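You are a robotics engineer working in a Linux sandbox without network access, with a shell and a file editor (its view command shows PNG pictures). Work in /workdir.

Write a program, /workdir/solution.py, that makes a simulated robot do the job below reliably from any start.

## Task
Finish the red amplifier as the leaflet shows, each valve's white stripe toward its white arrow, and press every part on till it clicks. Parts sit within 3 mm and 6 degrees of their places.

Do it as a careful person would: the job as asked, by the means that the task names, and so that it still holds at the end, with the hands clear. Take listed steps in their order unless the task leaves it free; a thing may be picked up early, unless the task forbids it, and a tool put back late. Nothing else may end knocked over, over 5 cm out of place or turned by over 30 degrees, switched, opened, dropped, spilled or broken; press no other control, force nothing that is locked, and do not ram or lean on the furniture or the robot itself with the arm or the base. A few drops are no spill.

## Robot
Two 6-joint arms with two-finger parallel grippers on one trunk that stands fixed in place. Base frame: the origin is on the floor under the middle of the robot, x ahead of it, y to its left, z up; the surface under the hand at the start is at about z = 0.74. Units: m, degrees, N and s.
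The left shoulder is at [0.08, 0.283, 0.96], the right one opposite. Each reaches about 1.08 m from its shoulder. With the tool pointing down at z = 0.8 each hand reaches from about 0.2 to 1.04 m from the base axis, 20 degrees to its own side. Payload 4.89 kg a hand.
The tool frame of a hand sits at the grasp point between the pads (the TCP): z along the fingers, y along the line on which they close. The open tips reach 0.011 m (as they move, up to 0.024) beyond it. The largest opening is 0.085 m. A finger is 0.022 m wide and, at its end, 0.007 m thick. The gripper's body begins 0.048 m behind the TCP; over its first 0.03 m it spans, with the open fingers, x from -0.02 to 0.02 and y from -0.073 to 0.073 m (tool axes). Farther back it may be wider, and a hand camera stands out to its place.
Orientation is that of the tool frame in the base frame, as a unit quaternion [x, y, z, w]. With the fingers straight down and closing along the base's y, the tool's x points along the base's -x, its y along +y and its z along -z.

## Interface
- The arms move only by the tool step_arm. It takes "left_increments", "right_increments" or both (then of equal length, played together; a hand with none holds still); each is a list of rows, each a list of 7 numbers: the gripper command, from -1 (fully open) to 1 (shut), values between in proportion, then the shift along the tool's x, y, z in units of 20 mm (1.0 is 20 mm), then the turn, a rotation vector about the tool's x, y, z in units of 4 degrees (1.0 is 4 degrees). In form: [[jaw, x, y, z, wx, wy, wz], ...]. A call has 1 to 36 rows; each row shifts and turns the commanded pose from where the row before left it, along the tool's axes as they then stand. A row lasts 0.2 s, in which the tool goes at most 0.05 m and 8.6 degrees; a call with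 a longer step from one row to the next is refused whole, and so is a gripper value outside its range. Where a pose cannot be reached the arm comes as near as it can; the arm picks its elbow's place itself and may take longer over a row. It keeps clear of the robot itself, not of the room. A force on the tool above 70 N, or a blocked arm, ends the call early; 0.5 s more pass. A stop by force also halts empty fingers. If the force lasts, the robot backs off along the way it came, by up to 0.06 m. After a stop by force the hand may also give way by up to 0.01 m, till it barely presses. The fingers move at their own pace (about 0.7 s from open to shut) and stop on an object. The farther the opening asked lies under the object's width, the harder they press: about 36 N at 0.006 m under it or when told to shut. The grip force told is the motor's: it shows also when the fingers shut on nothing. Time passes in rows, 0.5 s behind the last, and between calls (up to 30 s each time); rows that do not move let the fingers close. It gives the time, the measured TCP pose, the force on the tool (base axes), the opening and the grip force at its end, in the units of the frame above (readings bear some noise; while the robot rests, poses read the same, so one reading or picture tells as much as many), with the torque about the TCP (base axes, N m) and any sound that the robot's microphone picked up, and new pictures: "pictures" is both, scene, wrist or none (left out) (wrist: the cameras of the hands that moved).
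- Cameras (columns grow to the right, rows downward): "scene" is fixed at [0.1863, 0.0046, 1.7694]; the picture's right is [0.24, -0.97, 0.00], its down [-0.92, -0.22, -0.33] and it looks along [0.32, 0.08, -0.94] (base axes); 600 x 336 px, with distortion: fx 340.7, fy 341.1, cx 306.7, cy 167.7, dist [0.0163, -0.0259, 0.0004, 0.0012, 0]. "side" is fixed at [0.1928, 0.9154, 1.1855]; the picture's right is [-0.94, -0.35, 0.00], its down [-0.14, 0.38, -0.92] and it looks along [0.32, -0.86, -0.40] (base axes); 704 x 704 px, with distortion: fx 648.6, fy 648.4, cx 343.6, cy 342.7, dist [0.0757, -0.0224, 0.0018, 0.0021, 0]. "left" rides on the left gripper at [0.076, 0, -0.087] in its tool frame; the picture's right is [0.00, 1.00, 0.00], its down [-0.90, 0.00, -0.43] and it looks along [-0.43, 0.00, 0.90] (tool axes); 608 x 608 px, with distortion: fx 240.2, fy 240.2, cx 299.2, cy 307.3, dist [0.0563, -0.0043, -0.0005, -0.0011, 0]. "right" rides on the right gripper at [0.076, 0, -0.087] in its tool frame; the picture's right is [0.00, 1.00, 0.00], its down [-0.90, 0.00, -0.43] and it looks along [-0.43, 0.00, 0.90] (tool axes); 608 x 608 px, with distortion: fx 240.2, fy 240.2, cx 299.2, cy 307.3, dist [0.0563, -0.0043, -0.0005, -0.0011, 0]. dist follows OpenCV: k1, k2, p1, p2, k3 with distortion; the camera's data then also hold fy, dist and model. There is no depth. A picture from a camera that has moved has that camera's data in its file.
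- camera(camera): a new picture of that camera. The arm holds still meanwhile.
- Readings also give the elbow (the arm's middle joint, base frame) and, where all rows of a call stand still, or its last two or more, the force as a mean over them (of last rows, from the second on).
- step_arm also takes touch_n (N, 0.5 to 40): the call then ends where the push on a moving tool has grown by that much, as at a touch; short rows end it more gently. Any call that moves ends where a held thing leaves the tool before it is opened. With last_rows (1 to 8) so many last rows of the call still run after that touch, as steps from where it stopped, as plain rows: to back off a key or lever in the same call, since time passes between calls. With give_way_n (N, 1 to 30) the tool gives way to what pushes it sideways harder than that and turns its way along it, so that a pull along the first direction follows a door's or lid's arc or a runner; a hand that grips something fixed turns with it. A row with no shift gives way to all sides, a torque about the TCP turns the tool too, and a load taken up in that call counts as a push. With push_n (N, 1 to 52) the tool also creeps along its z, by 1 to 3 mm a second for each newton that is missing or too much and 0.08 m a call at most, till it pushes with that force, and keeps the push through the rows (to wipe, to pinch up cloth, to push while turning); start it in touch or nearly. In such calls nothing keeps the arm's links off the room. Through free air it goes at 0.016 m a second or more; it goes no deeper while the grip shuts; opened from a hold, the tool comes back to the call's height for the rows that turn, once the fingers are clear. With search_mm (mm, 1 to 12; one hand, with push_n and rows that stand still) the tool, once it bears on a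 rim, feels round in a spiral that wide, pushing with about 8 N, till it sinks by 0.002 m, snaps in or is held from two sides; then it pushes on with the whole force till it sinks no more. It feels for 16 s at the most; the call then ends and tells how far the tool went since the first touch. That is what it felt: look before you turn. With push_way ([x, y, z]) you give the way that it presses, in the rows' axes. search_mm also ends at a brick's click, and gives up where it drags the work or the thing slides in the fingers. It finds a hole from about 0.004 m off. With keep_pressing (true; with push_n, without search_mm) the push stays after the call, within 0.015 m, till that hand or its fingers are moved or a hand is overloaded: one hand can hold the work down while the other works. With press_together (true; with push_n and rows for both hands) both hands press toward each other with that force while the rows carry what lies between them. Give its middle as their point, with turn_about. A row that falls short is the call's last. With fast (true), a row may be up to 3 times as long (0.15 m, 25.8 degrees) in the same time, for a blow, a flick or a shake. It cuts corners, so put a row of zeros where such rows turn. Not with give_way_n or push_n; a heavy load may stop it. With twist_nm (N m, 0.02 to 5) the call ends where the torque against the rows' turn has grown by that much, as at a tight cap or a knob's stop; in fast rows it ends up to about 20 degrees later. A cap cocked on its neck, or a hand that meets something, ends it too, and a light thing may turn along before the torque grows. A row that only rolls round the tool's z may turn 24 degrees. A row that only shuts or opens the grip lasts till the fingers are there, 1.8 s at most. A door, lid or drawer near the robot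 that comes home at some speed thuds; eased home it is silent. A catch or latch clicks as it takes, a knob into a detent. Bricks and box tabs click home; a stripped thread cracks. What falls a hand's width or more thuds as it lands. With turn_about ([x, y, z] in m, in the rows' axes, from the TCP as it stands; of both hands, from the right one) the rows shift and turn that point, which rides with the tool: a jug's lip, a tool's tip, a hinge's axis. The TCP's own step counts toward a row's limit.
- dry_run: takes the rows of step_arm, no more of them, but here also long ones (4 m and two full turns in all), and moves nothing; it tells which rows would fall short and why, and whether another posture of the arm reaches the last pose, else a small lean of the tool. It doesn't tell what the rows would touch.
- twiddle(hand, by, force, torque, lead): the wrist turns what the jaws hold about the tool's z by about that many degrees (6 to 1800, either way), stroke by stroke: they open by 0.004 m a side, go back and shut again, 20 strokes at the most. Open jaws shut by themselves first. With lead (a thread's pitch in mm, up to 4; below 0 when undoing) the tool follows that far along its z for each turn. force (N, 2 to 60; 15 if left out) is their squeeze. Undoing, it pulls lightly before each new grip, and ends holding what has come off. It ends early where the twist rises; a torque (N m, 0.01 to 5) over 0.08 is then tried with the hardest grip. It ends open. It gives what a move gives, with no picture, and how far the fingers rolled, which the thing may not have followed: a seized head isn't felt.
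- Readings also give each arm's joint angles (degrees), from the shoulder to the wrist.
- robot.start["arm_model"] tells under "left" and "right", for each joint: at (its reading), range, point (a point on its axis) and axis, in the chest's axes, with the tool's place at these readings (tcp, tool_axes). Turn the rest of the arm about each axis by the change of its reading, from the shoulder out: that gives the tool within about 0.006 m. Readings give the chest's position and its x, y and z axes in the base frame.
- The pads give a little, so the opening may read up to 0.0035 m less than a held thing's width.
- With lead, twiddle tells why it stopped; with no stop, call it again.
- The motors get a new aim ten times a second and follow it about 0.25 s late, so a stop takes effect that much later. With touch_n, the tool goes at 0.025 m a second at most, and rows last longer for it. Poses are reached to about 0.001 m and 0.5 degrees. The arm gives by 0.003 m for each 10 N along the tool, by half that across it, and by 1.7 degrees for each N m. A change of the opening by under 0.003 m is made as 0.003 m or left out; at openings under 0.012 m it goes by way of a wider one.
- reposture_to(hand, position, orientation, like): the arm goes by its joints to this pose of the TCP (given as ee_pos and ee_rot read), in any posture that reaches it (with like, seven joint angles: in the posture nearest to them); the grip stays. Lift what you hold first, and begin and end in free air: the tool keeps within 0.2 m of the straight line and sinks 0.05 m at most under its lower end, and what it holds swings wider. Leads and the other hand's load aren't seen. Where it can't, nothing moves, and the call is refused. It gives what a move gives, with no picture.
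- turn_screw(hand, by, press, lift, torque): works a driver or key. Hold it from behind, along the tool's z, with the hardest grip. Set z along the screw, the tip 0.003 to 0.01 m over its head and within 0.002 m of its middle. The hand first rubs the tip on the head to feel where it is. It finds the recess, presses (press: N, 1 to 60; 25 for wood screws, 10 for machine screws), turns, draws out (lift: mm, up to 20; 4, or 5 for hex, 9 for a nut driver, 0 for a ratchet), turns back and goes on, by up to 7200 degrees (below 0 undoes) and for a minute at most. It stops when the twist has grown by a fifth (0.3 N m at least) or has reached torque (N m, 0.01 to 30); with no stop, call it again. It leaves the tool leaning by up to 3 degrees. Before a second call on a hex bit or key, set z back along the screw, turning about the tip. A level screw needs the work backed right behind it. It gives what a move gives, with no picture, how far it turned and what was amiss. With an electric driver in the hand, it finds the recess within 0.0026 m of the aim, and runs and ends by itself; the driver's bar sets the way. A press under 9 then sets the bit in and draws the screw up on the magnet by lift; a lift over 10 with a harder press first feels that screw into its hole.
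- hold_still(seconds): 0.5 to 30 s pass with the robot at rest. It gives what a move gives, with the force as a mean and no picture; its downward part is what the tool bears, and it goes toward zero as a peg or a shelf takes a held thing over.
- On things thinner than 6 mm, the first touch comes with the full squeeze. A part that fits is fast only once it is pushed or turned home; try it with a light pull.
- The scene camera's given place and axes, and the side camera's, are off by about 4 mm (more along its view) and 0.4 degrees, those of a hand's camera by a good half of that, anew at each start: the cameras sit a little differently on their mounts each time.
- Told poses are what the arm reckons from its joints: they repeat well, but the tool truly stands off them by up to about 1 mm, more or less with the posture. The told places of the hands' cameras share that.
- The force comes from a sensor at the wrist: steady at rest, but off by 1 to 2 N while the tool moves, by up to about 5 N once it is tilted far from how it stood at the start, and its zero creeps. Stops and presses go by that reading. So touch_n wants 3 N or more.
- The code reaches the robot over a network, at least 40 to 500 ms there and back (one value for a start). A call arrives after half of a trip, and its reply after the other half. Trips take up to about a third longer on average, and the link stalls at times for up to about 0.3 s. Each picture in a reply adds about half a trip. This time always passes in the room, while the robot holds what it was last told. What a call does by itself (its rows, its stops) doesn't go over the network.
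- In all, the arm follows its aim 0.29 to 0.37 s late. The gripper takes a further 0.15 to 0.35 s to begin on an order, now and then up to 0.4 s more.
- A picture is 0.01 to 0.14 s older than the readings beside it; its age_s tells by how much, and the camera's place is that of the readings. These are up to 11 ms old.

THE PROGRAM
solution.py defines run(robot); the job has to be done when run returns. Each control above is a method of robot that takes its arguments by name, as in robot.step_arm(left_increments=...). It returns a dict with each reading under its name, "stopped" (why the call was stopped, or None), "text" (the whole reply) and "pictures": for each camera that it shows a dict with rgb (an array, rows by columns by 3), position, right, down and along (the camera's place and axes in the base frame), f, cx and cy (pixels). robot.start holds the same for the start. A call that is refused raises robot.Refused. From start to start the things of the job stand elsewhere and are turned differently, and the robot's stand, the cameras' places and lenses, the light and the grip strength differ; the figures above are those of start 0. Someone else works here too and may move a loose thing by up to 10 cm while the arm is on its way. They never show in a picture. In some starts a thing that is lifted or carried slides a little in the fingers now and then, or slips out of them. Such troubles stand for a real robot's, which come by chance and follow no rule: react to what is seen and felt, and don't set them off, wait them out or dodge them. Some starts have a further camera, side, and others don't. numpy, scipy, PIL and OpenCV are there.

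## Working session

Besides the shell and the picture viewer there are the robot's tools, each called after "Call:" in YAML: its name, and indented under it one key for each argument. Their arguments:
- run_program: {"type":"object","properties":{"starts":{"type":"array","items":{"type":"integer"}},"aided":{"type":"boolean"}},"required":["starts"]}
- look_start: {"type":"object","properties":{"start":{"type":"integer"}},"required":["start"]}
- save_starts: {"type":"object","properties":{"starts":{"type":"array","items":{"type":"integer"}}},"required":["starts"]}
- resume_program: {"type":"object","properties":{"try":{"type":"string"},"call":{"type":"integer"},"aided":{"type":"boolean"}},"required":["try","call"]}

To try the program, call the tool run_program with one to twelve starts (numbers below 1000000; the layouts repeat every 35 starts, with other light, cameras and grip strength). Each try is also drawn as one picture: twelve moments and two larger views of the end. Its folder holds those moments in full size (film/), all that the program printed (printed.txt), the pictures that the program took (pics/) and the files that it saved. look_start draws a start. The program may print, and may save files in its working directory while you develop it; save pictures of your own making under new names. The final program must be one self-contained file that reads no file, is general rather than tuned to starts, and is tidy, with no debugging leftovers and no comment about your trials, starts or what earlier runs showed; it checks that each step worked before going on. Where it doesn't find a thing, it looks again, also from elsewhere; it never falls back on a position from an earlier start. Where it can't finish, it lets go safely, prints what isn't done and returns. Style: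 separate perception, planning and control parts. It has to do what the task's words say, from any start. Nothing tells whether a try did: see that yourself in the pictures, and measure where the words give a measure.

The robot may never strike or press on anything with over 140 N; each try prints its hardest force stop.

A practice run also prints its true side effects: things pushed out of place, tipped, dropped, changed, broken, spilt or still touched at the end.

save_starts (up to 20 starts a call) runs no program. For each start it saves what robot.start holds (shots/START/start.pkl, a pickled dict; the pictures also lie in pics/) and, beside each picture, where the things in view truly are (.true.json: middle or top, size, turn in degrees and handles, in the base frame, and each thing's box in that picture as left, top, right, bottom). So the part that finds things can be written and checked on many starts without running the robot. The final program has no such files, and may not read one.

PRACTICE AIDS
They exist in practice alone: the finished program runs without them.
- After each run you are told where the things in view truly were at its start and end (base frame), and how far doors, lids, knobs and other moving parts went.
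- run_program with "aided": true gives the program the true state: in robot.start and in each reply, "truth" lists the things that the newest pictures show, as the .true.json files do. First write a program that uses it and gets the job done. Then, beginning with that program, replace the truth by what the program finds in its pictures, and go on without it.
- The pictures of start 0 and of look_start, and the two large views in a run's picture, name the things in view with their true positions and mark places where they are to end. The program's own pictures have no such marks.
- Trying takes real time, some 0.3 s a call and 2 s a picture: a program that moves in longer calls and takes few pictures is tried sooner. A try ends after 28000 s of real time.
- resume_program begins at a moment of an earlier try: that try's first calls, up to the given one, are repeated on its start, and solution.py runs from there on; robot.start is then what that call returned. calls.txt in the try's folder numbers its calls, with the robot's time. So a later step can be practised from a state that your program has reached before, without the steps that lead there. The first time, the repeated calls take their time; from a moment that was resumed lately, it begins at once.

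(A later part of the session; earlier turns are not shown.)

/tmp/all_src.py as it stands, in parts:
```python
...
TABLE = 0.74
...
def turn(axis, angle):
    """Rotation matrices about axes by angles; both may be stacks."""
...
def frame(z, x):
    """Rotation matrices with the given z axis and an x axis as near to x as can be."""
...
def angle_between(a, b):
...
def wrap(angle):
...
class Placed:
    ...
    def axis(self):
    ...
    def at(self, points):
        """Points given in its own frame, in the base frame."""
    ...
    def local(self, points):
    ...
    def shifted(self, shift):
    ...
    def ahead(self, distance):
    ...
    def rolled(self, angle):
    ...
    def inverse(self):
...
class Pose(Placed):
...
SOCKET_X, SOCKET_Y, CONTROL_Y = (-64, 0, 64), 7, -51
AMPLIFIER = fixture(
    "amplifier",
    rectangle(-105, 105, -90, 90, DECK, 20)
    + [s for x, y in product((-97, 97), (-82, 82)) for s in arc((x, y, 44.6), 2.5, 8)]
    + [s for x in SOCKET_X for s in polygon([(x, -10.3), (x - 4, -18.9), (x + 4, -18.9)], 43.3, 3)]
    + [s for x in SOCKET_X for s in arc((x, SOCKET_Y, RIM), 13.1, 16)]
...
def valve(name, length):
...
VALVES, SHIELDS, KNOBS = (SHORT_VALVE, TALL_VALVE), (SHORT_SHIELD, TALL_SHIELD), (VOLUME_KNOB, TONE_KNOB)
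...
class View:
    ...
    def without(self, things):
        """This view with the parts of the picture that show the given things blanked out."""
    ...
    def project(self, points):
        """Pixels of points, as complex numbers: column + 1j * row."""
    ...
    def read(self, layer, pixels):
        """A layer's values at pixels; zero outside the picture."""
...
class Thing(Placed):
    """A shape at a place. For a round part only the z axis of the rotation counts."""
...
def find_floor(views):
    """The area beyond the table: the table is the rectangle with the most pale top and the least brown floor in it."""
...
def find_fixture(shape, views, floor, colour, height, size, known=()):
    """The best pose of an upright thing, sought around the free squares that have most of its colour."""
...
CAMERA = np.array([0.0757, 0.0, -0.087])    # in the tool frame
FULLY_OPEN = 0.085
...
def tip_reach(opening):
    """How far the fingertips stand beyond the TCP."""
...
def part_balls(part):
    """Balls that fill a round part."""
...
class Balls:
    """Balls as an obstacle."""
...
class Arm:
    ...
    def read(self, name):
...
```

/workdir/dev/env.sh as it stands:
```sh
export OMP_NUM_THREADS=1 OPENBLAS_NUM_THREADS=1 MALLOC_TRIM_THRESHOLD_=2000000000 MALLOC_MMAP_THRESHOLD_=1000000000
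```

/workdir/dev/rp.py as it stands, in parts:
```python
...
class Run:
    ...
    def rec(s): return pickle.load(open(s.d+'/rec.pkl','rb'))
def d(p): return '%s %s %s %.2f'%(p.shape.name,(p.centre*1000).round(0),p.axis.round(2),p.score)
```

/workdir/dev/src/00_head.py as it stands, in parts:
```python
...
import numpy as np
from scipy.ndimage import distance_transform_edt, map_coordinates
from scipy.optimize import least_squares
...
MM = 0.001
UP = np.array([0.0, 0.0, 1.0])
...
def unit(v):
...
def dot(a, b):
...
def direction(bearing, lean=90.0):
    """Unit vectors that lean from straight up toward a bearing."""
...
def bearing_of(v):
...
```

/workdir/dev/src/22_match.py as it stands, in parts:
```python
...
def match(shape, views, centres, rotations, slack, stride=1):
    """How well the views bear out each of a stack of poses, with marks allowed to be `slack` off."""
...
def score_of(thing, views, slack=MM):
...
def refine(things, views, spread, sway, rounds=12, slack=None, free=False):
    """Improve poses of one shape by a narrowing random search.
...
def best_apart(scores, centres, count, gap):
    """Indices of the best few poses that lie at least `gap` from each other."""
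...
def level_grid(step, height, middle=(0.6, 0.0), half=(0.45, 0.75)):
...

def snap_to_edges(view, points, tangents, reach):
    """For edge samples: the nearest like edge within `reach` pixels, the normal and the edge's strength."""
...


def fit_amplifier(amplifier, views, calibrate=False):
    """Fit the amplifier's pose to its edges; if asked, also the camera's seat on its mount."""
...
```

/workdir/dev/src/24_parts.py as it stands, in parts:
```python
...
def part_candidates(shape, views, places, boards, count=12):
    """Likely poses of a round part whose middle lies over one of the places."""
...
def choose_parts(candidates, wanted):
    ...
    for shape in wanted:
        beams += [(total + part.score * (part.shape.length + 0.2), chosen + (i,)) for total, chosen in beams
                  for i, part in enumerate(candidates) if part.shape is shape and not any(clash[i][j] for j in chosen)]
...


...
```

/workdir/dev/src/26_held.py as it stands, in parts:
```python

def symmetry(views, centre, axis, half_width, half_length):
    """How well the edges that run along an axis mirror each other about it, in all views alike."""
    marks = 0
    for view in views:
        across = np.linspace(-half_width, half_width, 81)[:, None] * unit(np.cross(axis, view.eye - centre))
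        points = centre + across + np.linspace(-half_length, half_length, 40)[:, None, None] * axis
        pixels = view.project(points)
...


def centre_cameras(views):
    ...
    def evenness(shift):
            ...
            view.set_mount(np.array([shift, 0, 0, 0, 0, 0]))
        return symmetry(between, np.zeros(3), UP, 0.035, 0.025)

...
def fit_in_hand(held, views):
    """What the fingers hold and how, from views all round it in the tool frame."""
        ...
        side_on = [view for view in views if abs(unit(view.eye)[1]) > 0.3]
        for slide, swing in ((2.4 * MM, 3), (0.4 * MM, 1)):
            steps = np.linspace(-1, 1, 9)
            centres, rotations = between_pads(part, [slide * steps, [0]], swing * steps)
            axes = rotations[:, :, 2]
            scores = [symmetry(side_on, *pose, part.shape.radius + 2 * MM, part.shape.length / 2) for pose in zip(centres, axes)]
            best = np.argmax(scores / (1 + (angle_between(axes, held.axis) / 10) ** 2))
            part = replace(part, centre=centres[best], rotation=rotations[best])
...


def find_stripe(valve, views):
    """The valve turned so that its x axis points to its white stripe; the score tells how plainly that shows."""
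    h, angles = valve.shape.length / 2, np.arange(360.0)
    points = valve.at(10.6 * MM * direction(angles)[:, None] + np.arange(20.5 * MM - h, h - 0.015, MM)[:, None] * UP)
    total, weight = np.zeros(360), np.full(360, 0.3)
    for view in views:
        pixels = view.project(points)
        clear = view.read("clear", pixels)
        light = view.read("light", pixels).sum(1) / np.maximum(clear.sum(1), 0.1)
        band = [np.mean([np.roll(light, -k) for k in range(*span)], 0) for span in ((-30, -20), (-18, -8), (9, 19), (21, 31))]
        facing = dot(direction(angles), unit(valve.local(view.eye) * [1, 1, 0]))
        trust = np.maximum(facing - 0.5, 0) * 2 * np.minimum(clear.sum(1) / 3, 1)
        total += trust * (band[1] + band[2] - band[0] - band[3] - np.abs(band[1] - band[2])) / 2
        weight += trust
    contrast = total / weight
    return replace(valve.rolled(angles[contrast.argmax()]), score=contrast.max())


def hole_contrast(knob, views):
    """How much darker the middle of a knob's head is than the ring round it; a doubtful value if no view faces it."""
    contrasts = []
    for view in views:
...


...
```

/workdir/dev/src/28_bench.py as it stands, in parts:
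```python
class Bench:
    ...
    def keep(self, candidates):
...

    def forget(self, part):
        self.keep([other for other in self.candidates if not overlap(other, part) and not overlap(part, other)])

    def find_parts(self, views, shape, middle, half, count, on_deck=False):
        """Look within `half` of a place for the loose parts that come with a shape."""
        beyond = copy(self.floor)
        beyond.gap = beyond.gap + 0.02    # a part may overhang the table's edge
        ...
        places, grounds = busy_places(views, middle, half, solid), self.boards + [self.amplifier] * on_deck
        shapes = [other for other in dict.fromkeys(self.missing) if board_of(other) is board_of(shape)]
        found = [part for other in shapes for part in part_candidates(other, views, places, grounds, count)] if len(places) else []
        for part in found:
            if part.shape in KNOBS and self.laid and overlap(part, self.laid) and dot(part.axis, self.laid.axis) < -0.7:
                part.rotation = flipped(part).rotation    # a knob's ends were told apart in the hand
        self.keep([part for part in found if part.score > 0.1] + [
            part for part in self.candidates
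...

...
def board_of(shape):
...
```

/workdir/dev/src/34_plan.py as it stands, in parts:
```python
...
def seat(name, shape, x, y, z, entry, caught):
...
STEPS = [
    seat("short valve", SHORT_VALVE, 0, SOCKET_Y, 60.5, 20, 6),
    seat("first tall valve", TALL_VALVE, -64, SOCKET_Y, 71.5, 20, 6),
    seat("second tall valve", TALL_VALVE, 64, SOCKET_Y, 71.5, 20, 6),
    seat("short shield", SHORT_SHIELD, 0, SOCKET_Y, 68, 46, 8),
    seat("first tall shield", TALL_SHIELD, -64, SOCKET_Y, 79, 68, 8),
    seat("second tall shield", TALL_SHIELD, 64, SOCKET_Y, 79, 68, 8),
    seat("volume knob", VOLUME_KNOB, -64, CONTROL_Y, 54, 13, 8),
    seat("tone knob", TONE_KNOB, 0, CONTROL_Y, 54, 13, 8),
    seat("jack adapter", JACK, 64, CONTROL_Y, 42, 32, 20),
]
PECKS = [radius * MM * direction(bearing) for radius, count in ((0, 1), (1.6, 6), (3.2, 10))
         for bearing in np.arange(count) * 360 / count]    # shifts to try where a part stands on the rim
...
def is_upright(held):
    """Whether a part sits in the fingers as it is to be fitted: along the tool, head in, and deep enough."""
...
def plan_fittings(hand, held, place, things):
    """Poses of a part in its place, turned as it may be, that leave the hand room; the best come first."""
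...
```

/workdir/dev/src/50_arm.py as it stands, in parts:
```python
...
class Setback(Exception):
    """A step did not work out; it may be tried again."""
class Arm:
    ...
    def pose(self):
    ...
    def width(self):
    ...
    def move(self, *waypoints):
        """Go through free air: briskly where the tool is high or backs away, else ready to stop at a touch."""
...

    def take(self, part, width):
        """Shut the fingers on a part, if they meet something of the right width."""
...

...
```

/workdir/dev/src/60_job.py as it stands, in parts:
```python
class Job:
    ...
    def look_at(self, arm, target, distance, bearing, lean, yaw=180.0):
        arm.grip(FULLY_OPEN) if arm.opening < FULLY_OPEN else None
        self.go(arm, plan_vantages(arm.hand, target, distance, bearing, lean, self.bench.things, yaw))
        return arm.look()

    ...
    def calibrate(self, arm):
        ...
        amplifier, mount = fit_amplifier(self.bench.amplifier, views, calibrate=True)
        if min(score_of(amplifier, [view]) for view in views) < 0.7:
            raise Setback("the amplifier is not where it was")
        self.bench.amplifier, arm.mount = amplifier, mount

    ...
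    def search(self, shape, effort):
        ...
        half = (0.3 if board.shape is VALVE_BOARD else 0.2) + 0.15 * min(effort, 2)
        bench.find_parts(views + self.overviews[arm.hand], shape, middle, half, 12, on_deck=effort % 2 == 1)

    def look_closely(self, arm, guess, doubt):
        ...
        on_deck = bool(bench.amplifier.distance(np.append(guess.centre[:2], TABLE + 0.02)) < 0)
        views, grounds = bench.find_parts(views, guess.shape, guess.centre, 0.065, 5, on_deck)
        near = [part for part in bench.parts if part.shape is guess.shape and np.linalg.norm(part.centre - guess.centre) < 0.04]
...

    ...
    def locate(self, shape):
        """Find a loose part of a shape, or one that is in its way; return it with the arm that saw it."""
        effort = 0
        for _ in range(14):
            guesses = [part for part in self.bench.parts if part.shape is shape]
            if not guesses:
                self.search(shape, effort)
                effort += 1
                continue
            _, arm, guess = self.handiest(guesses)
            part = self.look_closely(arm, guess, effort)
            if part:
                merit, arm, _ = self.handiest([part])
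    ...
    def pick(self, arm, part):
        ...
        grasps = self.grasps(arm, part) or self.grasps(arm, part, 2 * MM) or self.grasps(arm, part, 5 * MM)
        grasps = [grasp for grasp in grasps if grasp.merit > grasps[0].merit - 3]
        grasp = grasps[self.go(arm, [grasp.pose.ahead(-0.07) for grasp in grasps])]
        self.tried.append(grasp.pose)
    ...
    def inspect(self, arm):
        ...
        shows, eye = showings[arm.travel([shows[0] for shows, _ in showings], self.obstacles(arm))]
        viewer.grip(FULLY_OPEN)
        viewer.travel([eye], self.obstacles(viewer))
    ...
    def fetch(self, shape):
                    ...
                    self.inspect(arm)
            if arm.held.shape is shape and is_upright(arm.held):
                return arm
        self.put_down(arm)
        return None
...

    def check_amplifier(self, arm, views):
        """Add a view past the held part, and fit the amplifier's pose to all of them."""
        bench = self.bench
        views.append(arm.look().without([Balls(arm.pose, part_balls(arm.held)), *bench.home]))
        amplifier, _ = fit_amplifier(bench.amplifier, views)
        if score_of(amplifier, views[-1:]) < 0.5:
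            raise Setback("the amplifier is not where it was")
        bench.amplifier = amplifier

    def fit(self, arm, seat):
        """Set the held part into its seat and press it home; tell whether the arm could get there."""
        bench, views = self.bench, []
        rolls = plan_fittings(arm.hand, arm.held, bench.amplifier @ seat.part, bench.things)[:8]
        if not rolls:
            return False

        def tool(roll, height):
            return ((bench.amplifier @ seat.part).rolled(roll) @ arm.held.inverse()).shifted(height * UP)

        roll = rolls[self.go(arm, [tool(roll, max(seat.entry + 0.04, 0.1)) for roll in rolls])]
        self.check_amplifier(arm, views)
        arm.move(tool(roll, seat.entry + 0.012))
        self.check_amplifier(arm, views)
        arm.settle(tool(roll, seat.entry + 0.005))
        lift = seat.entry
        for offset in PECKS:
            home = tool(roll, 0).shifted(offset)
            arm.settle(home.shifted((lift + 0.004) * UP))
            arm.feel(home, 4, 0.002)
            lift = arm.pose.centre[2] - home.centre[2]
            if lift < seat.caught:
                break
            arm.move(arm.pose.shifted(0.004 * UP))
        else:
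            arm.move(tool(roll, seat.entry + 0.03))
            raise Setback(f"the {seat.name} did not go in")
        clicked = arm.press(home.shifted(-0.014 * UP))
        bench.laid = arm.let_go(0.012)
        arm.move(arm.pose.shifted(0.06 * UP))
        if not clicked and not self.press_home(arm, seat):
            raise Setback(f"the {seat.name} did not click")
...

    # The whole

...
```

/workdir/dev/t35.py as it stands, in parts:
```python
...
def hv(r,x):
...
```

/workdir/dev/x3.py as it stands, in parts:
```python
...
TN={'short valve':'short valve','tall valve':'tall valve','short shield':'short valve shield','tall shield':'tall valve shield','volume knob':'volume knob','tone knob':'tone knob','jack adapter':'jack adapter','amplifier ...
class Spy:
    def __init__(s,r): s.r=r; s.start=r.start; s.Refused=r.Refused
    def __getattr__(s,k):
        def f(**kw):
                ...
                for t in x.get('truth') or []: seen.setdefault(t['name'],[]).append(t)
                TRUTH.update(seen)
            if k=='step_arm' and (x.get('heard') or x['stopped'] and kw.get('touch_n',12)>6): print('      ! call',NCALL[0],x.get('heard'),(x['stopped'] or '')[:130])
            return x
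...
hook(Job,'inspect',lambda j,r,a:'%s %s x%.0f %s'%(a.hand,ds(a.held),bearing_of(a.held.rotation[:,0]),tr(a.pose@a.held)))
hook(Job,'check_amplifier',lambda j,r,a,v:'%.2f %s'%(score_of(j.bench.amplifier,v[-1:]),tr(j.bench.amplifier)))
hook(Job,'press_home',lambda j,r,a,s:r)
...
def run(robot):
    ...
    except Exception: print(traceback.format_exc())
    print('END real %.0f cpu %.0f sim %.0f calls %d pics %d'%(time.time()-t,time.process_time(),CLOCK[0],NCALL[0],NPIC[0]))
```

View /tmp/m.png

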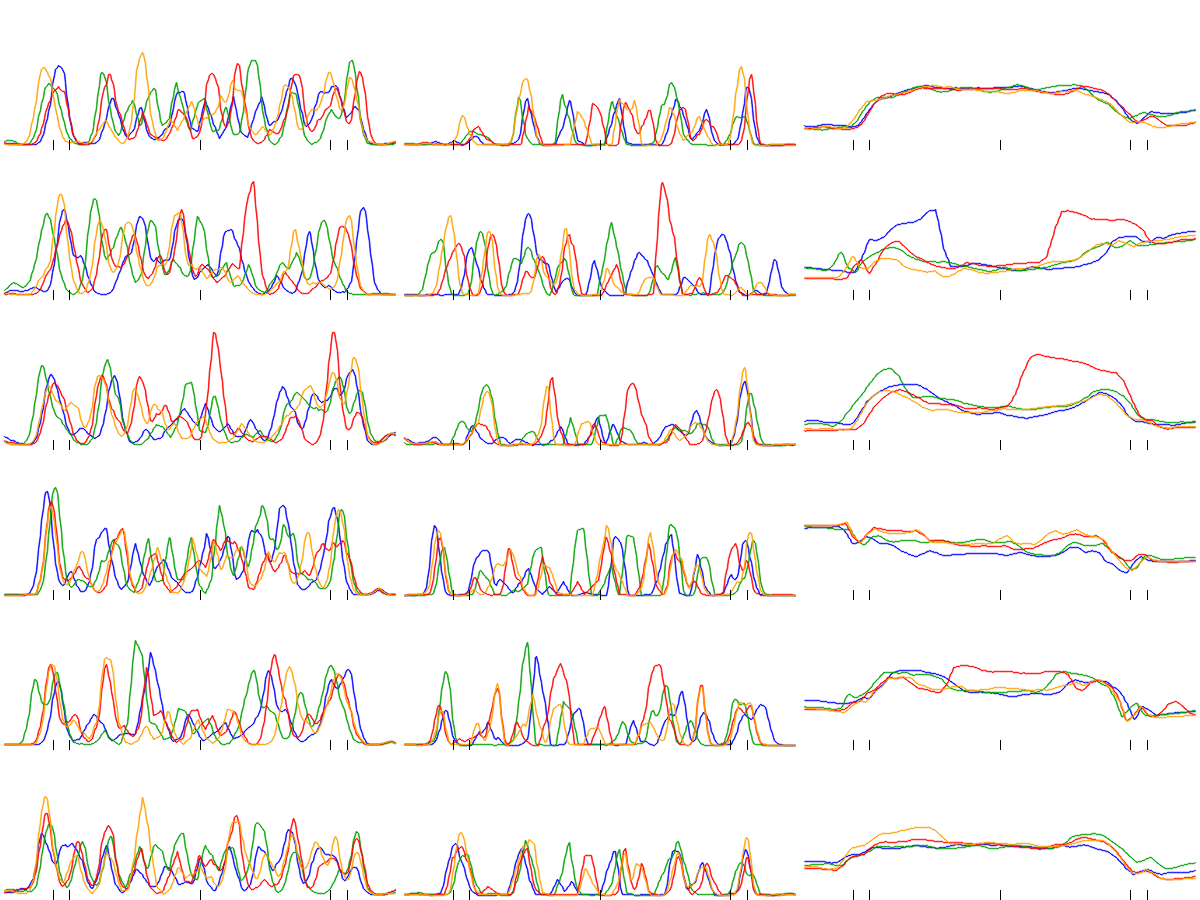

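```bash
cd /workdir/dev; python - <<'E'
s=open('src/26_held.py').read()
s=s.replace('''def symmetry(views, centre, axis, half_width, half_length):
    """How well the edges that run along an axis mirror each other about it, in all views alike."""
    marks = 0
    for view in views:
        across = np.linspace(-half_width, half_width, 81)[:, None] * unit(np.cross(axis, view.eye - centre))
''','''def symmetry(views, centre, axis, radii, half_length):
    """How well the edges that run along an axis, at these distances from it, mirror each other in all views alike."""
    marks = 0
    for view in views:
        across = np.append(-radii[::-1], radii)[:, None] * unit(np.cross(axis, view.eye - centre))
''').replace("symmetry(between, np.zeros(3), UP, 0.035, 0.025)","symmetry(between, np.zeros(3), UP, np.linspace(0.008, 0.035, 55), 0.025)")
s=s.replace('''        for slide, swing in ((2.4 * MM, 3), (0.4 * MM, 1)):
            steps = np.linspace(-1, 1, 9)
''','''        outline = part.shape.radius + np.linspace(-0.6, 0.6, 5) * MM
        for slide, swing in ((2.4 * MM, 3), (0.4 * MM, 1)):
            steps = np.linspace(-1, 1, 13)
''').replace("symmetry(side_on, *pose, part.shape.radius + 2 * MM, part.shape.length / 2)","symmetry(side_on, *pose, outline, part.shape.length / 2)")
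a=s.index('def find_stripe'); b=s.index('def hole_contrast')
s=s[:a]+'''def find_stripe(valve, views):
    """The valve turned so that its x axis points to its white stripe; the score tells how plainly that shows."""
    h, angles = valve.shape.length / 2, np.arange(360.0)
    points = valve.at(10.6 * MM * direction(angles)[:, None] + np.arange(21.5 * MM - h, h - 0.009, 0.5 * MM)[:, None] * UP)
    rises, weight = np.zeros(360), np.full(360, 0.02)
    for view in views:
        pixels = view.project(points)
        clear, light = view.read("clear", pixels), view.read("light", pixels)
        clear = np.minimum(np.roll(clear, 8, 0), np.roll(clear, -8, 0))
        rise = (gaussian_filter1d(light, 3.5, 0, 1, mode="wrap") * clear).sum(1) / np.maximum(clear.sum(1), 0.1)
        facing = dot(direction(angles), unit(valve.local(view.eye) * [1, 1, 0]))
        trust = np.maximum(facing - 0.5, 0) ** 2 * np.minimum(clear.sum(1) / 6, 1)
        rises += trust * rise
        weight += trust
    rises = gaussian_filter1d(rises / weight, 2, mode="wrap")
    begins, ends = np.roll(rises, 22), -np.roll(rises, -23)    # the stripe is 45 degrees wide
    plainness = np.sqrt(np.maximum(begins, 0) * np.maximum(ends, 0))
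    return replace(valve.rolled(angles[plainness.argmax()] + 0.5), score=plainness.max())


'''+s[b:]
open('src/26_held.py','w').write(s)
s=open('src/00_head.py').read(); print(s)
s=s.replace('distance_transform_edt, map_coordinates','distance_transform_edt, gaussian_filter1d, map_coordinates'); open('src/00_head.py','w').write(s)
E
cat > t39.py <<'E'
from t36 import *
for p,vs,t in S:
    q=find_stripe(p,vs); print(p.shape.name,(p.centre*1000).round(1),np.degrees(p.axis[0]).round(1),t,round(bearing_of(q.rotation[:,0]),1),round(q.score,1))
for x in R:
    if 'valve' in x['out'][0]: continue
    vs=hv(r,x); p=fit_in_hand(Thing(SH[x['prior'][0]],*x['prior'][1:]),vs); print(p.shape.name,(p.centre*1000).round(1),(x['out'][1]*1000).round(1),np.degrees(p.axis[0]).round(1),np.degrees(x['out'][2][0,2]).round(1),'%.2f'%p.score)
E
. ./env.sh; python t39.py
```

```text
"""Finish the valve amplifier: valves, shields, knobs and the jack adapter, in the leaflet's order.

The file has four parts: the shapes of the things, perception, planning and control.
Lengths are in metres and angles in degrees, all in the base frame unless said otherwise.
"""
from copy import copy
from dataclasses import dataclass, replace
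from functools import lru_cache
from itertools import groupby, islice, product

import cv2
import numpy as np
from scipy.ndimage import distance_transform_edt, map_coordinates
from scipy.optimize import least_squares
from scipy.spatial.transform import Rotation

MM = 0.001
UP = np.array([0.0, 0.0, 1.0])
ASKEW = np.array([0.61, 0.73, 0.31])    # a direction that no axis of interest takes
TABLE = 0.74
HANDS = ("left", "right")
SIDE = {"left": 1, "right": -1}
OTHER = {"left": "right", "right": "left"}


def unit(v):
    v = np.asarray(v, float)
    return v / np.maximum(np.linalg.norm(v, axis=-1, keepdims=True), 1e-12)


def dot(a, b):
    return np.sum(a * b, axis=-1)


def turn(axis, angle):
    """Rotation matrices about axes by angles; both may be stacks."""
    return Rotation.from_rotvec(unit(axis) * np.radians(angle)[..., None]).as_matrix()


def frame(z, x):
    """Rotation matrices with the given z axis and an x axis as near to x as can be."""
    z, x = np.broadcast_arrays(unit(z), np.asarray(x, float))
    x = unit(x - z * dot(x, z)[..., None])
    return np.stack([x, np.cross(z, x), z], axis=-1)


def direction(bearing, lean=90.0):
    """Unit vectors that lean from straight up toward a bearing."""
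    b, t = np.broadcast_arrays(np.radians(bearing), np.radians(lean))
    return np.stack([np.sin(t) * np.cos(b), np.sin(t) * np.sin(b), np.cos(t)], axis=-1)


def bearing_of(v):
    return np.degrees(np.arctan2(v[..., 1], v[..., 0]))


def angle_between(a, b):
    return np.degrees(np.arccos(np.clip(dot(unit(a), unit(b)), -1, 1)))


def wrap(angle):
    return (angle + 180) % 360 - 180


short valve [-0.1  0.  32.7] 0.4 43 46.5 11.4
tall valve [ 1.   0.  28.5] -0.3 138 138.5 9.5
tall valve [-0.6  0.  34.5] -0.8 155 150.5 9.6
short valve [ 0.3  0.  26.9] -2.4 105 106.5 2.8
tall valve [-0.4  0.  30. ] -2.0 175 176.5 11.6
short valve [ 0.1  0.  31.7] 0.5 45 45.5 9.5
short shield [14.2  0.  14.3] [14.2  0.  14.3] 57.3 57.3 0.12
short shield [ 1.3  0.  27.8] [ 1.   0.  27.8] 0.4 -0.6 0.13
tall shield [ 4.4  0.  14.6] [ 4.4  0.  14.6] 57.3 57.3 0.31
tall shield [ 0.3  0.  37.2] [ 0.2  0.  37.2] 0.0 0.0 0.11
tall shield [19.7  0.  16.7] [19.7  0.  16.7] 57.3 57.3 0.24
tall shield [-0.   0.  30.4] [-0.   0.  30.4] 0.3 0.4 0.09
volume knob [ 0.2  0.  21.1] [ 0.1  0.  21.1] -0.8 -1.5 0.18
tone knob [ 1.  0. 21.] [ 0.2  0.  21. ] -0.0 -0.0 0.13
```

```bash
cd /workdir/dev; python - <<'E'
from rp import *
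r=Run('021_start5')
for x in r.rec(): print(x['views'][0][1]['n'],x['truth']['headphone amplifier'][0]['centre'],x['truth']['headphone amplifier'][0]['yaw'])
E
cat ../runs/021_start5/printed.txt | head -20; sed -n 1,18p ../runs/021_start5/log.txt | cut -c1-150; tail -22 ../runs/021_start5/log.txt | cut -c1-150
```

```text
22 [0.513, -0.057, 0.784] -122.0
26 [0.513, -0.057, 0.784] -122.0
35 [0.513, -0.057, 0.784] -122.0
44 [0.513, -0.057, 0.784] -122.0
48 [0.513, -0.057, 0.784] -122.0
57 [0.513, -0.057, 0.784] -122.0
61 [0.513, -0.057, 0.784] -122.0
70 [0.513, -0.057, 0.784] -122.0
74 [0.513, -0.057, 0.784] -122.0
83 [0.513, -0.057, 0.784] -122.0
87 [0.513, -0.057, 0.784] -122.0
100 [0.513, -0.057, 0.784] -122.0
110 [0.513, -0.057, 0.784] -122.0
  [0-18 p4 t17] map_table 1.30 1.20 1.11 1.47 err [ 3.2 -0.3] 0.3
  [18-29 p7 t38] calibrate left [-2.7 -0.5 -0.2 -0.1 -0.   0. ] err [-19.2  13.5] 0.1
  [29-40 p10 t56] calibrate right [ 0.7 -1.5 -0.9  0.1  0.1  0.1] err [-21.2  14. ] -0.2
  [40-58 p14 t78] map_table 1.49 1.15 1.23 1.43 err [1.3 0.4] -0.2
  [58-72 p18 t96] search short valve 0 short valve 0.39 | tall valve 0.34 | tall shield 0.22 | short shield 0.22 | tall valve 0.20 | tall shield 0.17
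  [72-81 p21 t129] look_closely left short valve [414.5 102.5 750.5] [ 0.8 -0.6  0. ] 0.30 err [-0.5 -0.5 -0.5] tilt 90 yaw -129.0
  [81-93 p21 t156] pick left grasp w21 o32 m15.7 firm axis [-0. -0. -1.] width 20.4
  [93-107 p25 t180] inspect left short valve [-5.2  0.  18. ] [-1.    0.   -0.03] 0.19 x90 err [ 0.3  0.3 -0.1] tilt 135 yaw -35.0
  [107-123 p25 t210] hand_over right short valve [-0.1  0.2 32.7] [ 0.  0. -1.] 0.19
  [123-136 p29 t235] inspect right short valve [-0.1  0.  32.2] [ 0.  0. -1.] 47.86 x43 err [-0.1  0.3 -0.7] tilt 45 yaw 144.0
  [140-141 p30 t245] check_amplifier 1.39 err [0.5 0.4] -0.1
  [142-143 p31 t249] check_amplifier 1.54 err [0.6 0.4] -0.1
      feel 4 True [-0.3 -0.2  0.9] [1. 0. 2.]
      ! call 151 snap stopped in row 8 (right hand): the force on the tool changed by as much as was asked; the commanded pose now lies on the row's l
      feel 30.0 True [-0.2 -0.4 13.6] [ 0. -0.  1.]
  [136-153 p31 t264] fit True
The short valve is fitted.
  [153-165 p34 t285] look_closely left tall valve [442.2 291.6 775.5] [0. 0. 1.] 0.45 err [0.2 0.6 0.5] tilt 0 yaw -178.0
  [616-627 p109 t1107] look_closely right tone knob [ 432.  -217.3  759. ] [0. 0. 1.] 0.52 err [ 0.  -0.3  0. ] tilt 0 yaw -169.0
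  [627-637 p109 t1127] pick right grasp w24 o40 m14.4 firm axis [ 0.  0. -1.] width 23.6
      holes 0.06 0.25
  [637-651 p114 t1150] inspect right tone knob [ 0.2  0.  21. ] [-0.  0. -1.] 0.13 x90 err [ 0.2 -0.3 -0.8] tilt 45 yaw 41.0
  [655-656 p115 t1161] check_amplifier 1.15 err [0.6 0.4] -0.1
  [657-658 p116 t1166] check_amplifier 1.11 err [0.7 0.5] -0.1
      feel 4 True [-0.1 -0.2  7.7] [1. 0. 0.]
      ! call 666 snap stopped in row 11 (right hand): the force on the tool changed by as much as was asked; the commanded pose now lies on the row's 
      feel 30.0 True [-0.1 -0.1 13.2] [-2.  0. -0.]
  [651-668 p116 t1180] fit True
The tone knob is fitted.
  [668-679 p119 t1198] look_closely right jack adapter [ 552.1 -261.5  779. ] [0. 0. 1.] 0.63 err [1.1 0.5 0. ] tilt 0 yaw -90.0
  [679-691 p119 t1218] pick right grasp w13 o29 m14.7 firm axis [ 0.  0. -1.] width 12.8
  [694-695 p120 t1230] check_amplifier 0.96 err [0.8 0.3] -0.2
  [696-697 p121 t1234] check_amplifier 0.91 err [0.9 0.4] -0.2
      feel 4 True [ 0.2  0.3 18.6] [ 1. -1.  1.]
      ! call 705 snap 
      feel 30.0 False [ 0.6  0.5 11.7] [-3. -4. 29.]
  [691-709 p121 t1253] fit True
The jack adapter is fitted.
  [709-712 p121 t1257] recover 
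END real 617 cpu 154 sim 1257 calls 712 pics 121
```

```bash
cd /workdir/dev; python - <<'E'
from rp import *
r=Run('021_start5')
for n in range(1,15):
    v=r.view(n); fl=find_floor([v])
    a=find_fixture(AMPLIFIER,[v],fl,'red',0.043,0.17); print(n,d(a),round(bearing_of(a.rotation[:,0]),1))
E
sed -n 1,45p ../runs/021_start5/calls.txt | cut -c1-140
```

```text
1 amplifier [482. -42. 740.] [0. 0. 1.] 1.23 -121.4
2 amplifier [482. -42. 740.] [0. 0. 1.] 1.35 -121.4
3 amplifier [481. -42. 740.] [0. 0. 1.] 1.34 -121.8
4 amplifier [481. -43. 740.] [0. 0. 1.] 1.29 -121.8
5 amplifier [514. -56. 740.] [0. 0. 1.] 1.51 -122.0
6 amplifier [548.  -2. 740.] [0. 0. 1.] 1.08 -122.4
7 amplifier [514. -56. 740.] [0. 0. 1.] 1.52 -121.9
8 amplifier [514. -57. 740.] [0. 0. 1.] 1.45 -122.0
9 amplifier [514. -57. 740.] [0. 0. 1.] 1.69 -122.3
10 amplifier [513. -57. 740.] [0. 0. 1.] 1.57 -122.2
11 amplifier [516. -56. 740.] [0. 0. 1.] 1.43 -121.7
12 amplifier [515. -56. 740.] [0. 0. 1.] 1.33 -121.7
13 amplifier [514. -57. 740.] [0. 0. 1.] 1.43 -122.1
14 amplifier [514. -57. 740.] [0. 0. 1.] 1.25 -122.4
1 1.0 s step_arm
2 1.3 s dry_run
3 3.9 s step_arm
4 4.2 s dry_run
5 5.8 s step_arm
6 6.1 s camera
7 6.6 s dry_run
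8 8.4 s step_arm
9 8.6 s camera
10 9.7 s step_arm
11 9.9 s dry_run
12 11.9 s step_arm
13 12.2 s dry_run
14 14.8 s step_arm
15 15.1 s camera
16 15.5 s dry_run
17 17.3 s step_arm
18 17.5 s camera
19 23.7 s dry_run
20 25.8 s step_arm
21 26.0 s dry_run
22 29.8 s step_arm
23 30.1 s camera
24 30.9 s dry_run
25 34.2 s step_arm
26 34.4 s camera
27 35.0 s dry_run
28 38.2 s step_arm
29 38.5 s camera
30 39.9 s dry_run
31 43.8 s step_arm
32 44.1 s dry_run
33 47.7 s step_arm
34 47.9 s camera
35 48.7 s dry_run
36 51.9 s step_arm
37 52.1 s camera
38 52.9 s dry_run
39 56.1 s step_arm
40 56.3 s camera
41 58.2 s step_arm
42 58.5 s dry_run
43 62.2 s step_arm
44 62.5 s dry_run
45 65.1 s step_arm
```

```bash
cd /workdir/dev; python - <<'E'
def edit(f,*pairs):
    s=open(f).read()
    for a,b in pairs:
        assert s.count(a)==1,(f,a,s.count(a))
        s=s.replace(a,b)
    open(f,'w').write(s)
edit('src/26_held.py',("angle_between(axes, held.axis) / 10) ** 2","angle_between(axes, held.axis) / 4) ** 2"))
edit('src/34_plan.py',('-64, CONTROL_Y, 54, 13, 8)','-64, CONTROL_Y, 54, 13, 9.7)'),('0, CONTROL_Y, 54, 13, 8)','0, CONTROL_Y, 54, 13, 9.7)'),('42, 32, 20)','42, 32, 25)'))
edit('src/22_match.py',('def snap_to_edges(','''def follow_fixture(thing, views):
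    """The pose of a fixture that may have been shifted by a hand's width."""
    places = level_grid(0.01, TABLE, thing.centre[:2], (0.125, 0.125)).reshape(-1, 3)
    yaws = turn(UP, np.arange(-20, 21, 10.0)) @ thing.rotation
    centres, rotations = np.repeat(places, len(yaws), 0), np.tile(yaws, (len(places), 1, 1))
    seeds = best_apart(match(thing.shape, views, centres, rotations, 6 * MM, 2), centres, 8, 0.02)
    found = refine([Thing(thing.shape, centres[i], rotations[i]) for i in seeds], views, 6 * MM, 4)
    return max(found, key=lambda guess: guess.score)


def snap_to_edges('''))
edit('src/24_parts.py',("total + part.score * (part.shape.length + 0.2)","total + (part.score + 0.05) * (part.shape.length + 0.2)"))
edit('src/28_bench.py',('''    def find_parts(self, views, shape, middle, half, count, on_deck=False):
        """Look within `half` of a place for the loose parts that come with a shape."""
''','''    def kin(self, shape, strays):
        """The missing shapes that may lie near one of this shape: those of its board, and others if they may have strayed."""
        return [other for other in dict.fromkeys(self.missing) if strays or board_of(other) is board_of(shape)]

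    def is_socket(self, part):
        """Whether a guess is only one of the amplifier's own sockets or spindles."""
        x, y, _ = self.amplifier.local(part.centre) / MM
        return abs(part.axis[2]) > 0.8 and min(np.hypot(x - a, y - b) for a in SOCKET_X for b in (SOCKET_Y, CONTROL_Y)) < 15

    def find_parts(self, views, shapes, middle, half, count, on_deck=False):
        """Look within `half` of a place for loose parts of some shapes."""
'''),('''        shapes = [other for other in dict.fromkeys(self.missing) if board_of(other) is board_of(shape)]
        found = [part for other in shapes for part in part_candidates(other, views, places, grounds, count)] if len(places) else []
''','''        found = [part for shape in shapes if len(places) for part in part_candidates(shape, views, places, grounds, count)]
'''),("if part.score > 0.1] + [","if part.score > 0.02 and not self.is_socket(part)] + ["))
edit('src/60_job.py',
('''        arm.grip(FULLY_OPEN) if arm.opening < FULLY_OPEN else None
''','''        arm.open()
'''),('''                arm.grip(FULLY_OPEN)
                for x''','''                arm.open()
                for x'''),('viewer.grip(FULLY_OPEN)','viewer.open()'),
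('''        if min(score_of(amplifier, [view]) for view in views) < 0.7:
''','''        shift = np.linalg.norm(amplifier.centre - self.bench.amplifier.centre)
        if shift > 0.015 or min(score_of(amplifier, [view]) for view in views) < 0.7:
'''),
('self.overviews[arm.hand], shape, middle,','self.overviews[arm.hand], bench.kin(shape, effort > 0), middle,'),
('bench.find_parts(views, guess.shape, guess.centre,','bench.find_parts(views, bench.kin(guess.shape, doubt > 0), guess.centre,'),
('''        effort = 0
        for _ in range(14):
            guesses = [part for part in self.bench.parts if part.shape is shape]
            if not guesses:
                self.search(shape, effort)
                effort += 1
                continue
            _, arm, guess = self.handiest(guesses)
            part = self.look_closely(arm, guess, effort)
''','''        effort = misses = 0
        while effort < 6:
            guesses = [part for part in self.bench.parts if part.shape is shape]
            if not guesses or misses > 2:
                self.search(shape, effort)
                effort, misses = effort + 1, 0
                continue
            _, arm, guess = self.handiest(guesses)
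            part = self.look_closely(arm, guess, max(effort - 1, 0))
            misses += 1
'''),
('''        grasps = [grasp for grasp in grasps if grasp.merit > grasps[0].merit - 3]
''','''        if not grasps:
            raise Setback(f"there is no way to grasp the {part.shape.name}")
        grasps = [grasp for grasp in grasps if grasp.merit > grasps[0].merit - 3]
'''),
('''            if arm.held.shape is shape and is_upright(arm.held):
                return arm
''','''            if arm.held.shape is shape and is_upright(arm.held) and (shape not in VALVES or arm.held.score > 1.5):
                return arm
'''))
s=open('src/60_job.py').read()
a=s.index('    def check_amplifier'); b=s.index('    # The whole')
s=s[:a]+'''    def check_amplifier(self, arm, views):
        """Add a view past the held part and fit the amplifier's pose anew; tell whether it is still where it was."""
        bench, before = self.bench, self.bench.amplifier
        view = arm.look().without([Balls(arm.pose, part_balls(arm.held))])
        views.append(view.without(bench.home))
        bench.amplifier, _ = fit_amplifier(before, views)
        if score_of(bench.amplifier, views[-1:]) > 0.6 and np.linalg.norm(bench.amplifier.centre - before.centre) < 6 * MM:
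            return True
        bench.amplifier = follow_fixture(before, [view])
        if bench.amplifier.score < 0.6:
            raise Setback("the amplifier is not where it was")
        return False

    def tool_over(self, arm, seat, roll, height):
        return ((self.bench.amplifier @ seat.part).rolled(roll) @ arm.held.inverse()).shifted(height * UP)

    def approach(self, arm, seat):
        """Bring the held part close over its seat; return its roll there, or None if the arm can't take that pose."""
        for _ in range(3):
            rolls, views = plan_fittings(arm.hand, arm.held, self.bench.amplifier @ seat.part, self.bench.things)[:8], []
            if not rolls:
                return None
            roll = rolls[self.go(arm, [self.tool_over(arm, seat, roll, max(seat.entry + 0.04, 0.1)) for roll in rolls])]
            if self.check_amplifier(arm, views):
                arm.move(self.tool_over(arm, seat, roll, seat.entry + 0.012))
                if self.check_amplifier(arm, views):
                    return roll
                arm.move(arm.pose.shifted(0.06 * UP))
        raise Setback("the amplifier does not stay in its place")

    def insert(self, arm, seat, roll):
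        """Lower the held part till it is caught, trying places close by if it stands on the rim; return its home."""
        lift = seat.entry
        for offset in PECKS:
            home = self.tool_over(arm, seat, roll, 0).shifted(offset)
            arm.settle(home.shifted((lift + 0.004) * UP))
            arm.feel(home, 4, 0.002)
            lift = arm.pose.centre[2] - home.centre[2]
            if lift < seat.caught:
                return home
            arm.move(arm.pose.shifted(0.004 * UP))
        arm.move(self.tool_over(arm, seat, roll, seat.entry + 0.03))
        raise Setback(f"the {seat.name} did not go in")

    def fit(self, arm, seat):
        """Set the held part into its seat and press it home; tell whether the arm could get there."""
        roll = self.approach(arm, seat)
        if roll is None:
            return False
        clicked = arm.press(self.insert(arm, seat, roll).shifted(-0.014 * UP))
        arm.let_go(0.012)
        arm.move(arm.pose.shifted(0.06 * UP))
        if not clicked and not self.press_home(arm, seat):
            raise Setback(f"the {seat.name} did not click")
        self.bench.mark_fitted(seat.part)
        return True

    def press_home(self, arm, seat):
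        """Press on a part's head with the shut fingers; tell whether it clicked or is fully down."""
        head = (self.bench.amplifier @ seat.part).ahead(seat.part.shape.length / 2)
        contact = Pose(head.centre, frame(-UP, arm.pose.rotation[:, 0])).ahead(-tip_reach(0))
        arm.grip(0)
        arm.settle(contact.ahead(-seat.caught - 0.005))
        clicked = arm.press(contact.ahead(0.016), 36)
        arm.move(arm.pose.ahead(-0.01))
        down = arm.feel(contact.ahead(0.005), 4, 0.002) and abs(contact.local(arm.pose.centre)[2]) < 3 * MM
        arm.move(contact.ahead(-0.05))
        return clicked or down

'''+s[b:]
open('src/60_job.py','w').write(s)
edit('src/28_bench.py',('''    def forget(self''','''    def mark_fitted(self, part):
        self.fitted.append(part)
        self.missing.remove(part.shape)
        self.keep(self.candidates)

    def forget(self'''))
edit('src/50_arm.py',('''    def take(self''','''    def open(self):
        if self.opening < FULLY_OPEN or self.width < FULLY_OPEN - 3 * MM:
            self.grip(FULLY_OPEN)

    def take(self'''))
edit('x3.py',("lambda j,r,a,v:'%.2f %s'%(score_of","lambda j,r,a,v:'%s %.2f %s'%(r,score_of"),
("                TRUTH.update(seen)\n","                TRUTH.update(seen); seated(seen)\n"),
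("class Spy:",'''SEATED={}
def seated(seen):
    A=seen.get('headphone amplifier') or TRUTH.get('headphone amplifier')
    if not A: return
    A=A[0]; amp=Pose(np.array([*A['centre'][:2],TABLE]),turn(UP,float(A['yaw'])))
    for s in STEPS:
        for t in seen.get(TN[s.part.shape.name],[]):
            e=(amp.local(np.array(t['centre']))-s.part.centre)*1000
            if np.linalg.norm(e)<8: SEATED[s.name]='%.0f,%.0f,%.0f'%tuple(e)+(' yaw%+.0f'%wrap(t['yaw']-A['yaw']) if s.part.shape in VALVES else '')
class Spy:'''),
("    print('END real","    Spy(robot).camera(camera='scene'); print('SEATED %d'%len(SEATED),' | '.join('%s'%SEATED.get(s.name,'-') for s in STEPS))\n    print('END real"))
E
cat mk.sh; . ./env.sh; sh mk.sh x_log.py x3.py; python - <<'E'
from rp import *
r=Run('021_start5'); b=r.bench()
for n in (30,31,116,120,121):
    v=r.view(n); t=time.time()
    for dx in ([0.07,0.06,0],[-0.09,0.03,0],[0,-0.1,0]):
        a=follow_fixture(b.amplifier.shifted(np.array(dx)) if 0 else replace(b.amplifier,centre=b.amplifier.centre+dx),[v]); print(n,d(a),round(bearing_of(a.rotation[:,0]),1),round(time.time()-t,1))
E
```

```text
cd /workdir/dev; cat src/*.py "$@" > ../solution.py; python -c "import ast;ast.parse(open('/workdir/solution.py').read())"
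30 amplifier [513. -57. 740.] [0. 0. 1.] 1.47 -122.1 0.4
30 amplifier [513. -57. 740.] [0. 0. 1.] 1.48 -122.3 0.5
30 amplifier [513. -57. 740.] [0. 0. 1.] 1.47 -122.3 0.7
31 amplifier [514. -57. 740.] [0. 0. 1.] 1.45 -122.4 0.4
31 amplifier [513. -57. 740.] [0. 0. 1.] 1.46 -122.2 0.6
31 amplifier [548. -79. 740.] [0. 0. 1.] 1.06 -114.6 0.7
116 amplifier [532. -74. 740.] [0. 0. 1.] 1.04 -114.3 0.4
116 amplifier [ 511. -126.  740.] [0. 0. 1.] 1.08 -112.4 0.6
116 amplifier [ 511. -126.  740.] [0. 0. 1.] 1.08 -112.4 0.8
120 amplifier [502. -59. 740.] [0. 0. 1.] 0.95 -116.7 0.4
120 amplifier [502. -59. 740.] [0. 0. 1.] 0.95 -116.7 0.6
120 amplifier [502. -59. 740.] [0. 0. 1.] 0.95 -116.7 0.7
121 amplifier [514. -57. 740.] [0. 0. 1.] 0.93 -122.3 0.4
121 amplifier [514. -57. 740.] [0. 0. 1.] 0.93 -122.3 0.6
121 amplifier [514. -57. 740.] [0. 0. 1.] 0.93 -122.3 0.8
```

```bash
cd /workdir/dev; . ./env.sh; grep check_amp ../runs/021_start5/log.txt | awk '{print $2}' | tr '\n' ' '; cat > t40.py <<'E'
from rp import *
r=Run('021_start5'); b=r.bench(); b.amplifier,_=fit_amplifier(b.amplifier,[r.view(n) for n in (8,9,10)])
E=copy(AMPLIFIER); E.cues={'edge':AMPLIFIER.cues['edge']}
ns=[int(x) for x in re.findall(r' p(\d+) t\d+\] check_amp',r.log)]; rng=np.random.default_rng(0)
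for k,n in [(-2,5),(-2,6),(-2,7),(-2,8),(-2,9)]+list(enumerate(ns)):
    v=r.view(n)
    if k>=0:
        tool=Pose(None,v.told[1]@frame([-0.43,0,0.9],[0,1,0]).T); tool.centre=v.told[0]-tool.rotation@CAMERA
        sh=STEPS[k//2].part.shape; held=Thing(sh,np.array([0,0,0.03]),frame([0,0,-1],[1,0,0]))
        v=v.without([Balls(tool,part_balls(held))]+[b.amplifier@s.part for s in STEPS[:k//2]])
    a,_=fit_amplifier(b.amplifier,[v]); bad=[]
    for i in range(8):
        f,_=fit_amplifier(replace(b.amplifier,centre=b.amplifier.centre+direction(rng.uniform(0,360))*rng.uniform(0.02,0.1)),[v])
        if np.linalg.norm(f.centre-a.centre)>0.002: bad.append((score_of(replace(f,shape=E),[v],0.6*MM),score_of(f,[v])))
    print(n,'true %.2f %.2f'%(score_of(replace(a,shape=E),[v],0.6*MM),score_of(a,[v])),'false',np.max(bad,0).round(2),len(bad))
E
python t40.py
```

```text
p30 p31 p39 p40 p52 p53 p65 p66 p78 p79 p91 p92 p105 p106 p115 p116 p120 p121 5 true 0.70 1.53 false [0.12 1.04] 8
6 true 0.66 1.62 false [0.24 1.06] 8
7 true 0.64 1.51 false [0.26 1.12] 8
8 true 0.69 1.48 false [0.13 0.93] 7
9 true 0.72 1.71 false [0.15 1.12] 8
30 true 0.69 1.39 false [0.15 0.71] 8
31 true 0.70 1.54 false [0.13 1.1 ] 8
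39 true 0.65 1.57 false [0.16 1.05] 8
40 true 0.62 1.73 false [0.14 1.1 ] 8
52 true 0.51 1.18 false [0.16 0.85] 8
53 true 0.37 0.89 false [0.16 0.82] 8
65 true 0.62 1.53 false [0.15 1.05] 8
66 true 0.64 1.56 false [0.17 1.19] 8
78 true 0.61 1.51 false [0.19 1.06] 7
79 true 0.66 1.58 false [0.17 1.11] 8
91 true 0.55 1.20 false [0.12 0.65] 8
92 true 0.55 1.25 false [0.11 0.9 ] 8
105 true 0.61 1.67 false [0.06 1.22] 8
106 true 0.48 1.75 false [0.12 1.44] 8
115 true 0.52 1.11 false [0.1  0.92] 8
116 true 0.50 1.11 false [0.1  1.12] 8
120 true 0.43 0.96 false [0.12 0.8 ] 8
121 true 0.32 0.91 false [0.13 0.76] 7
```

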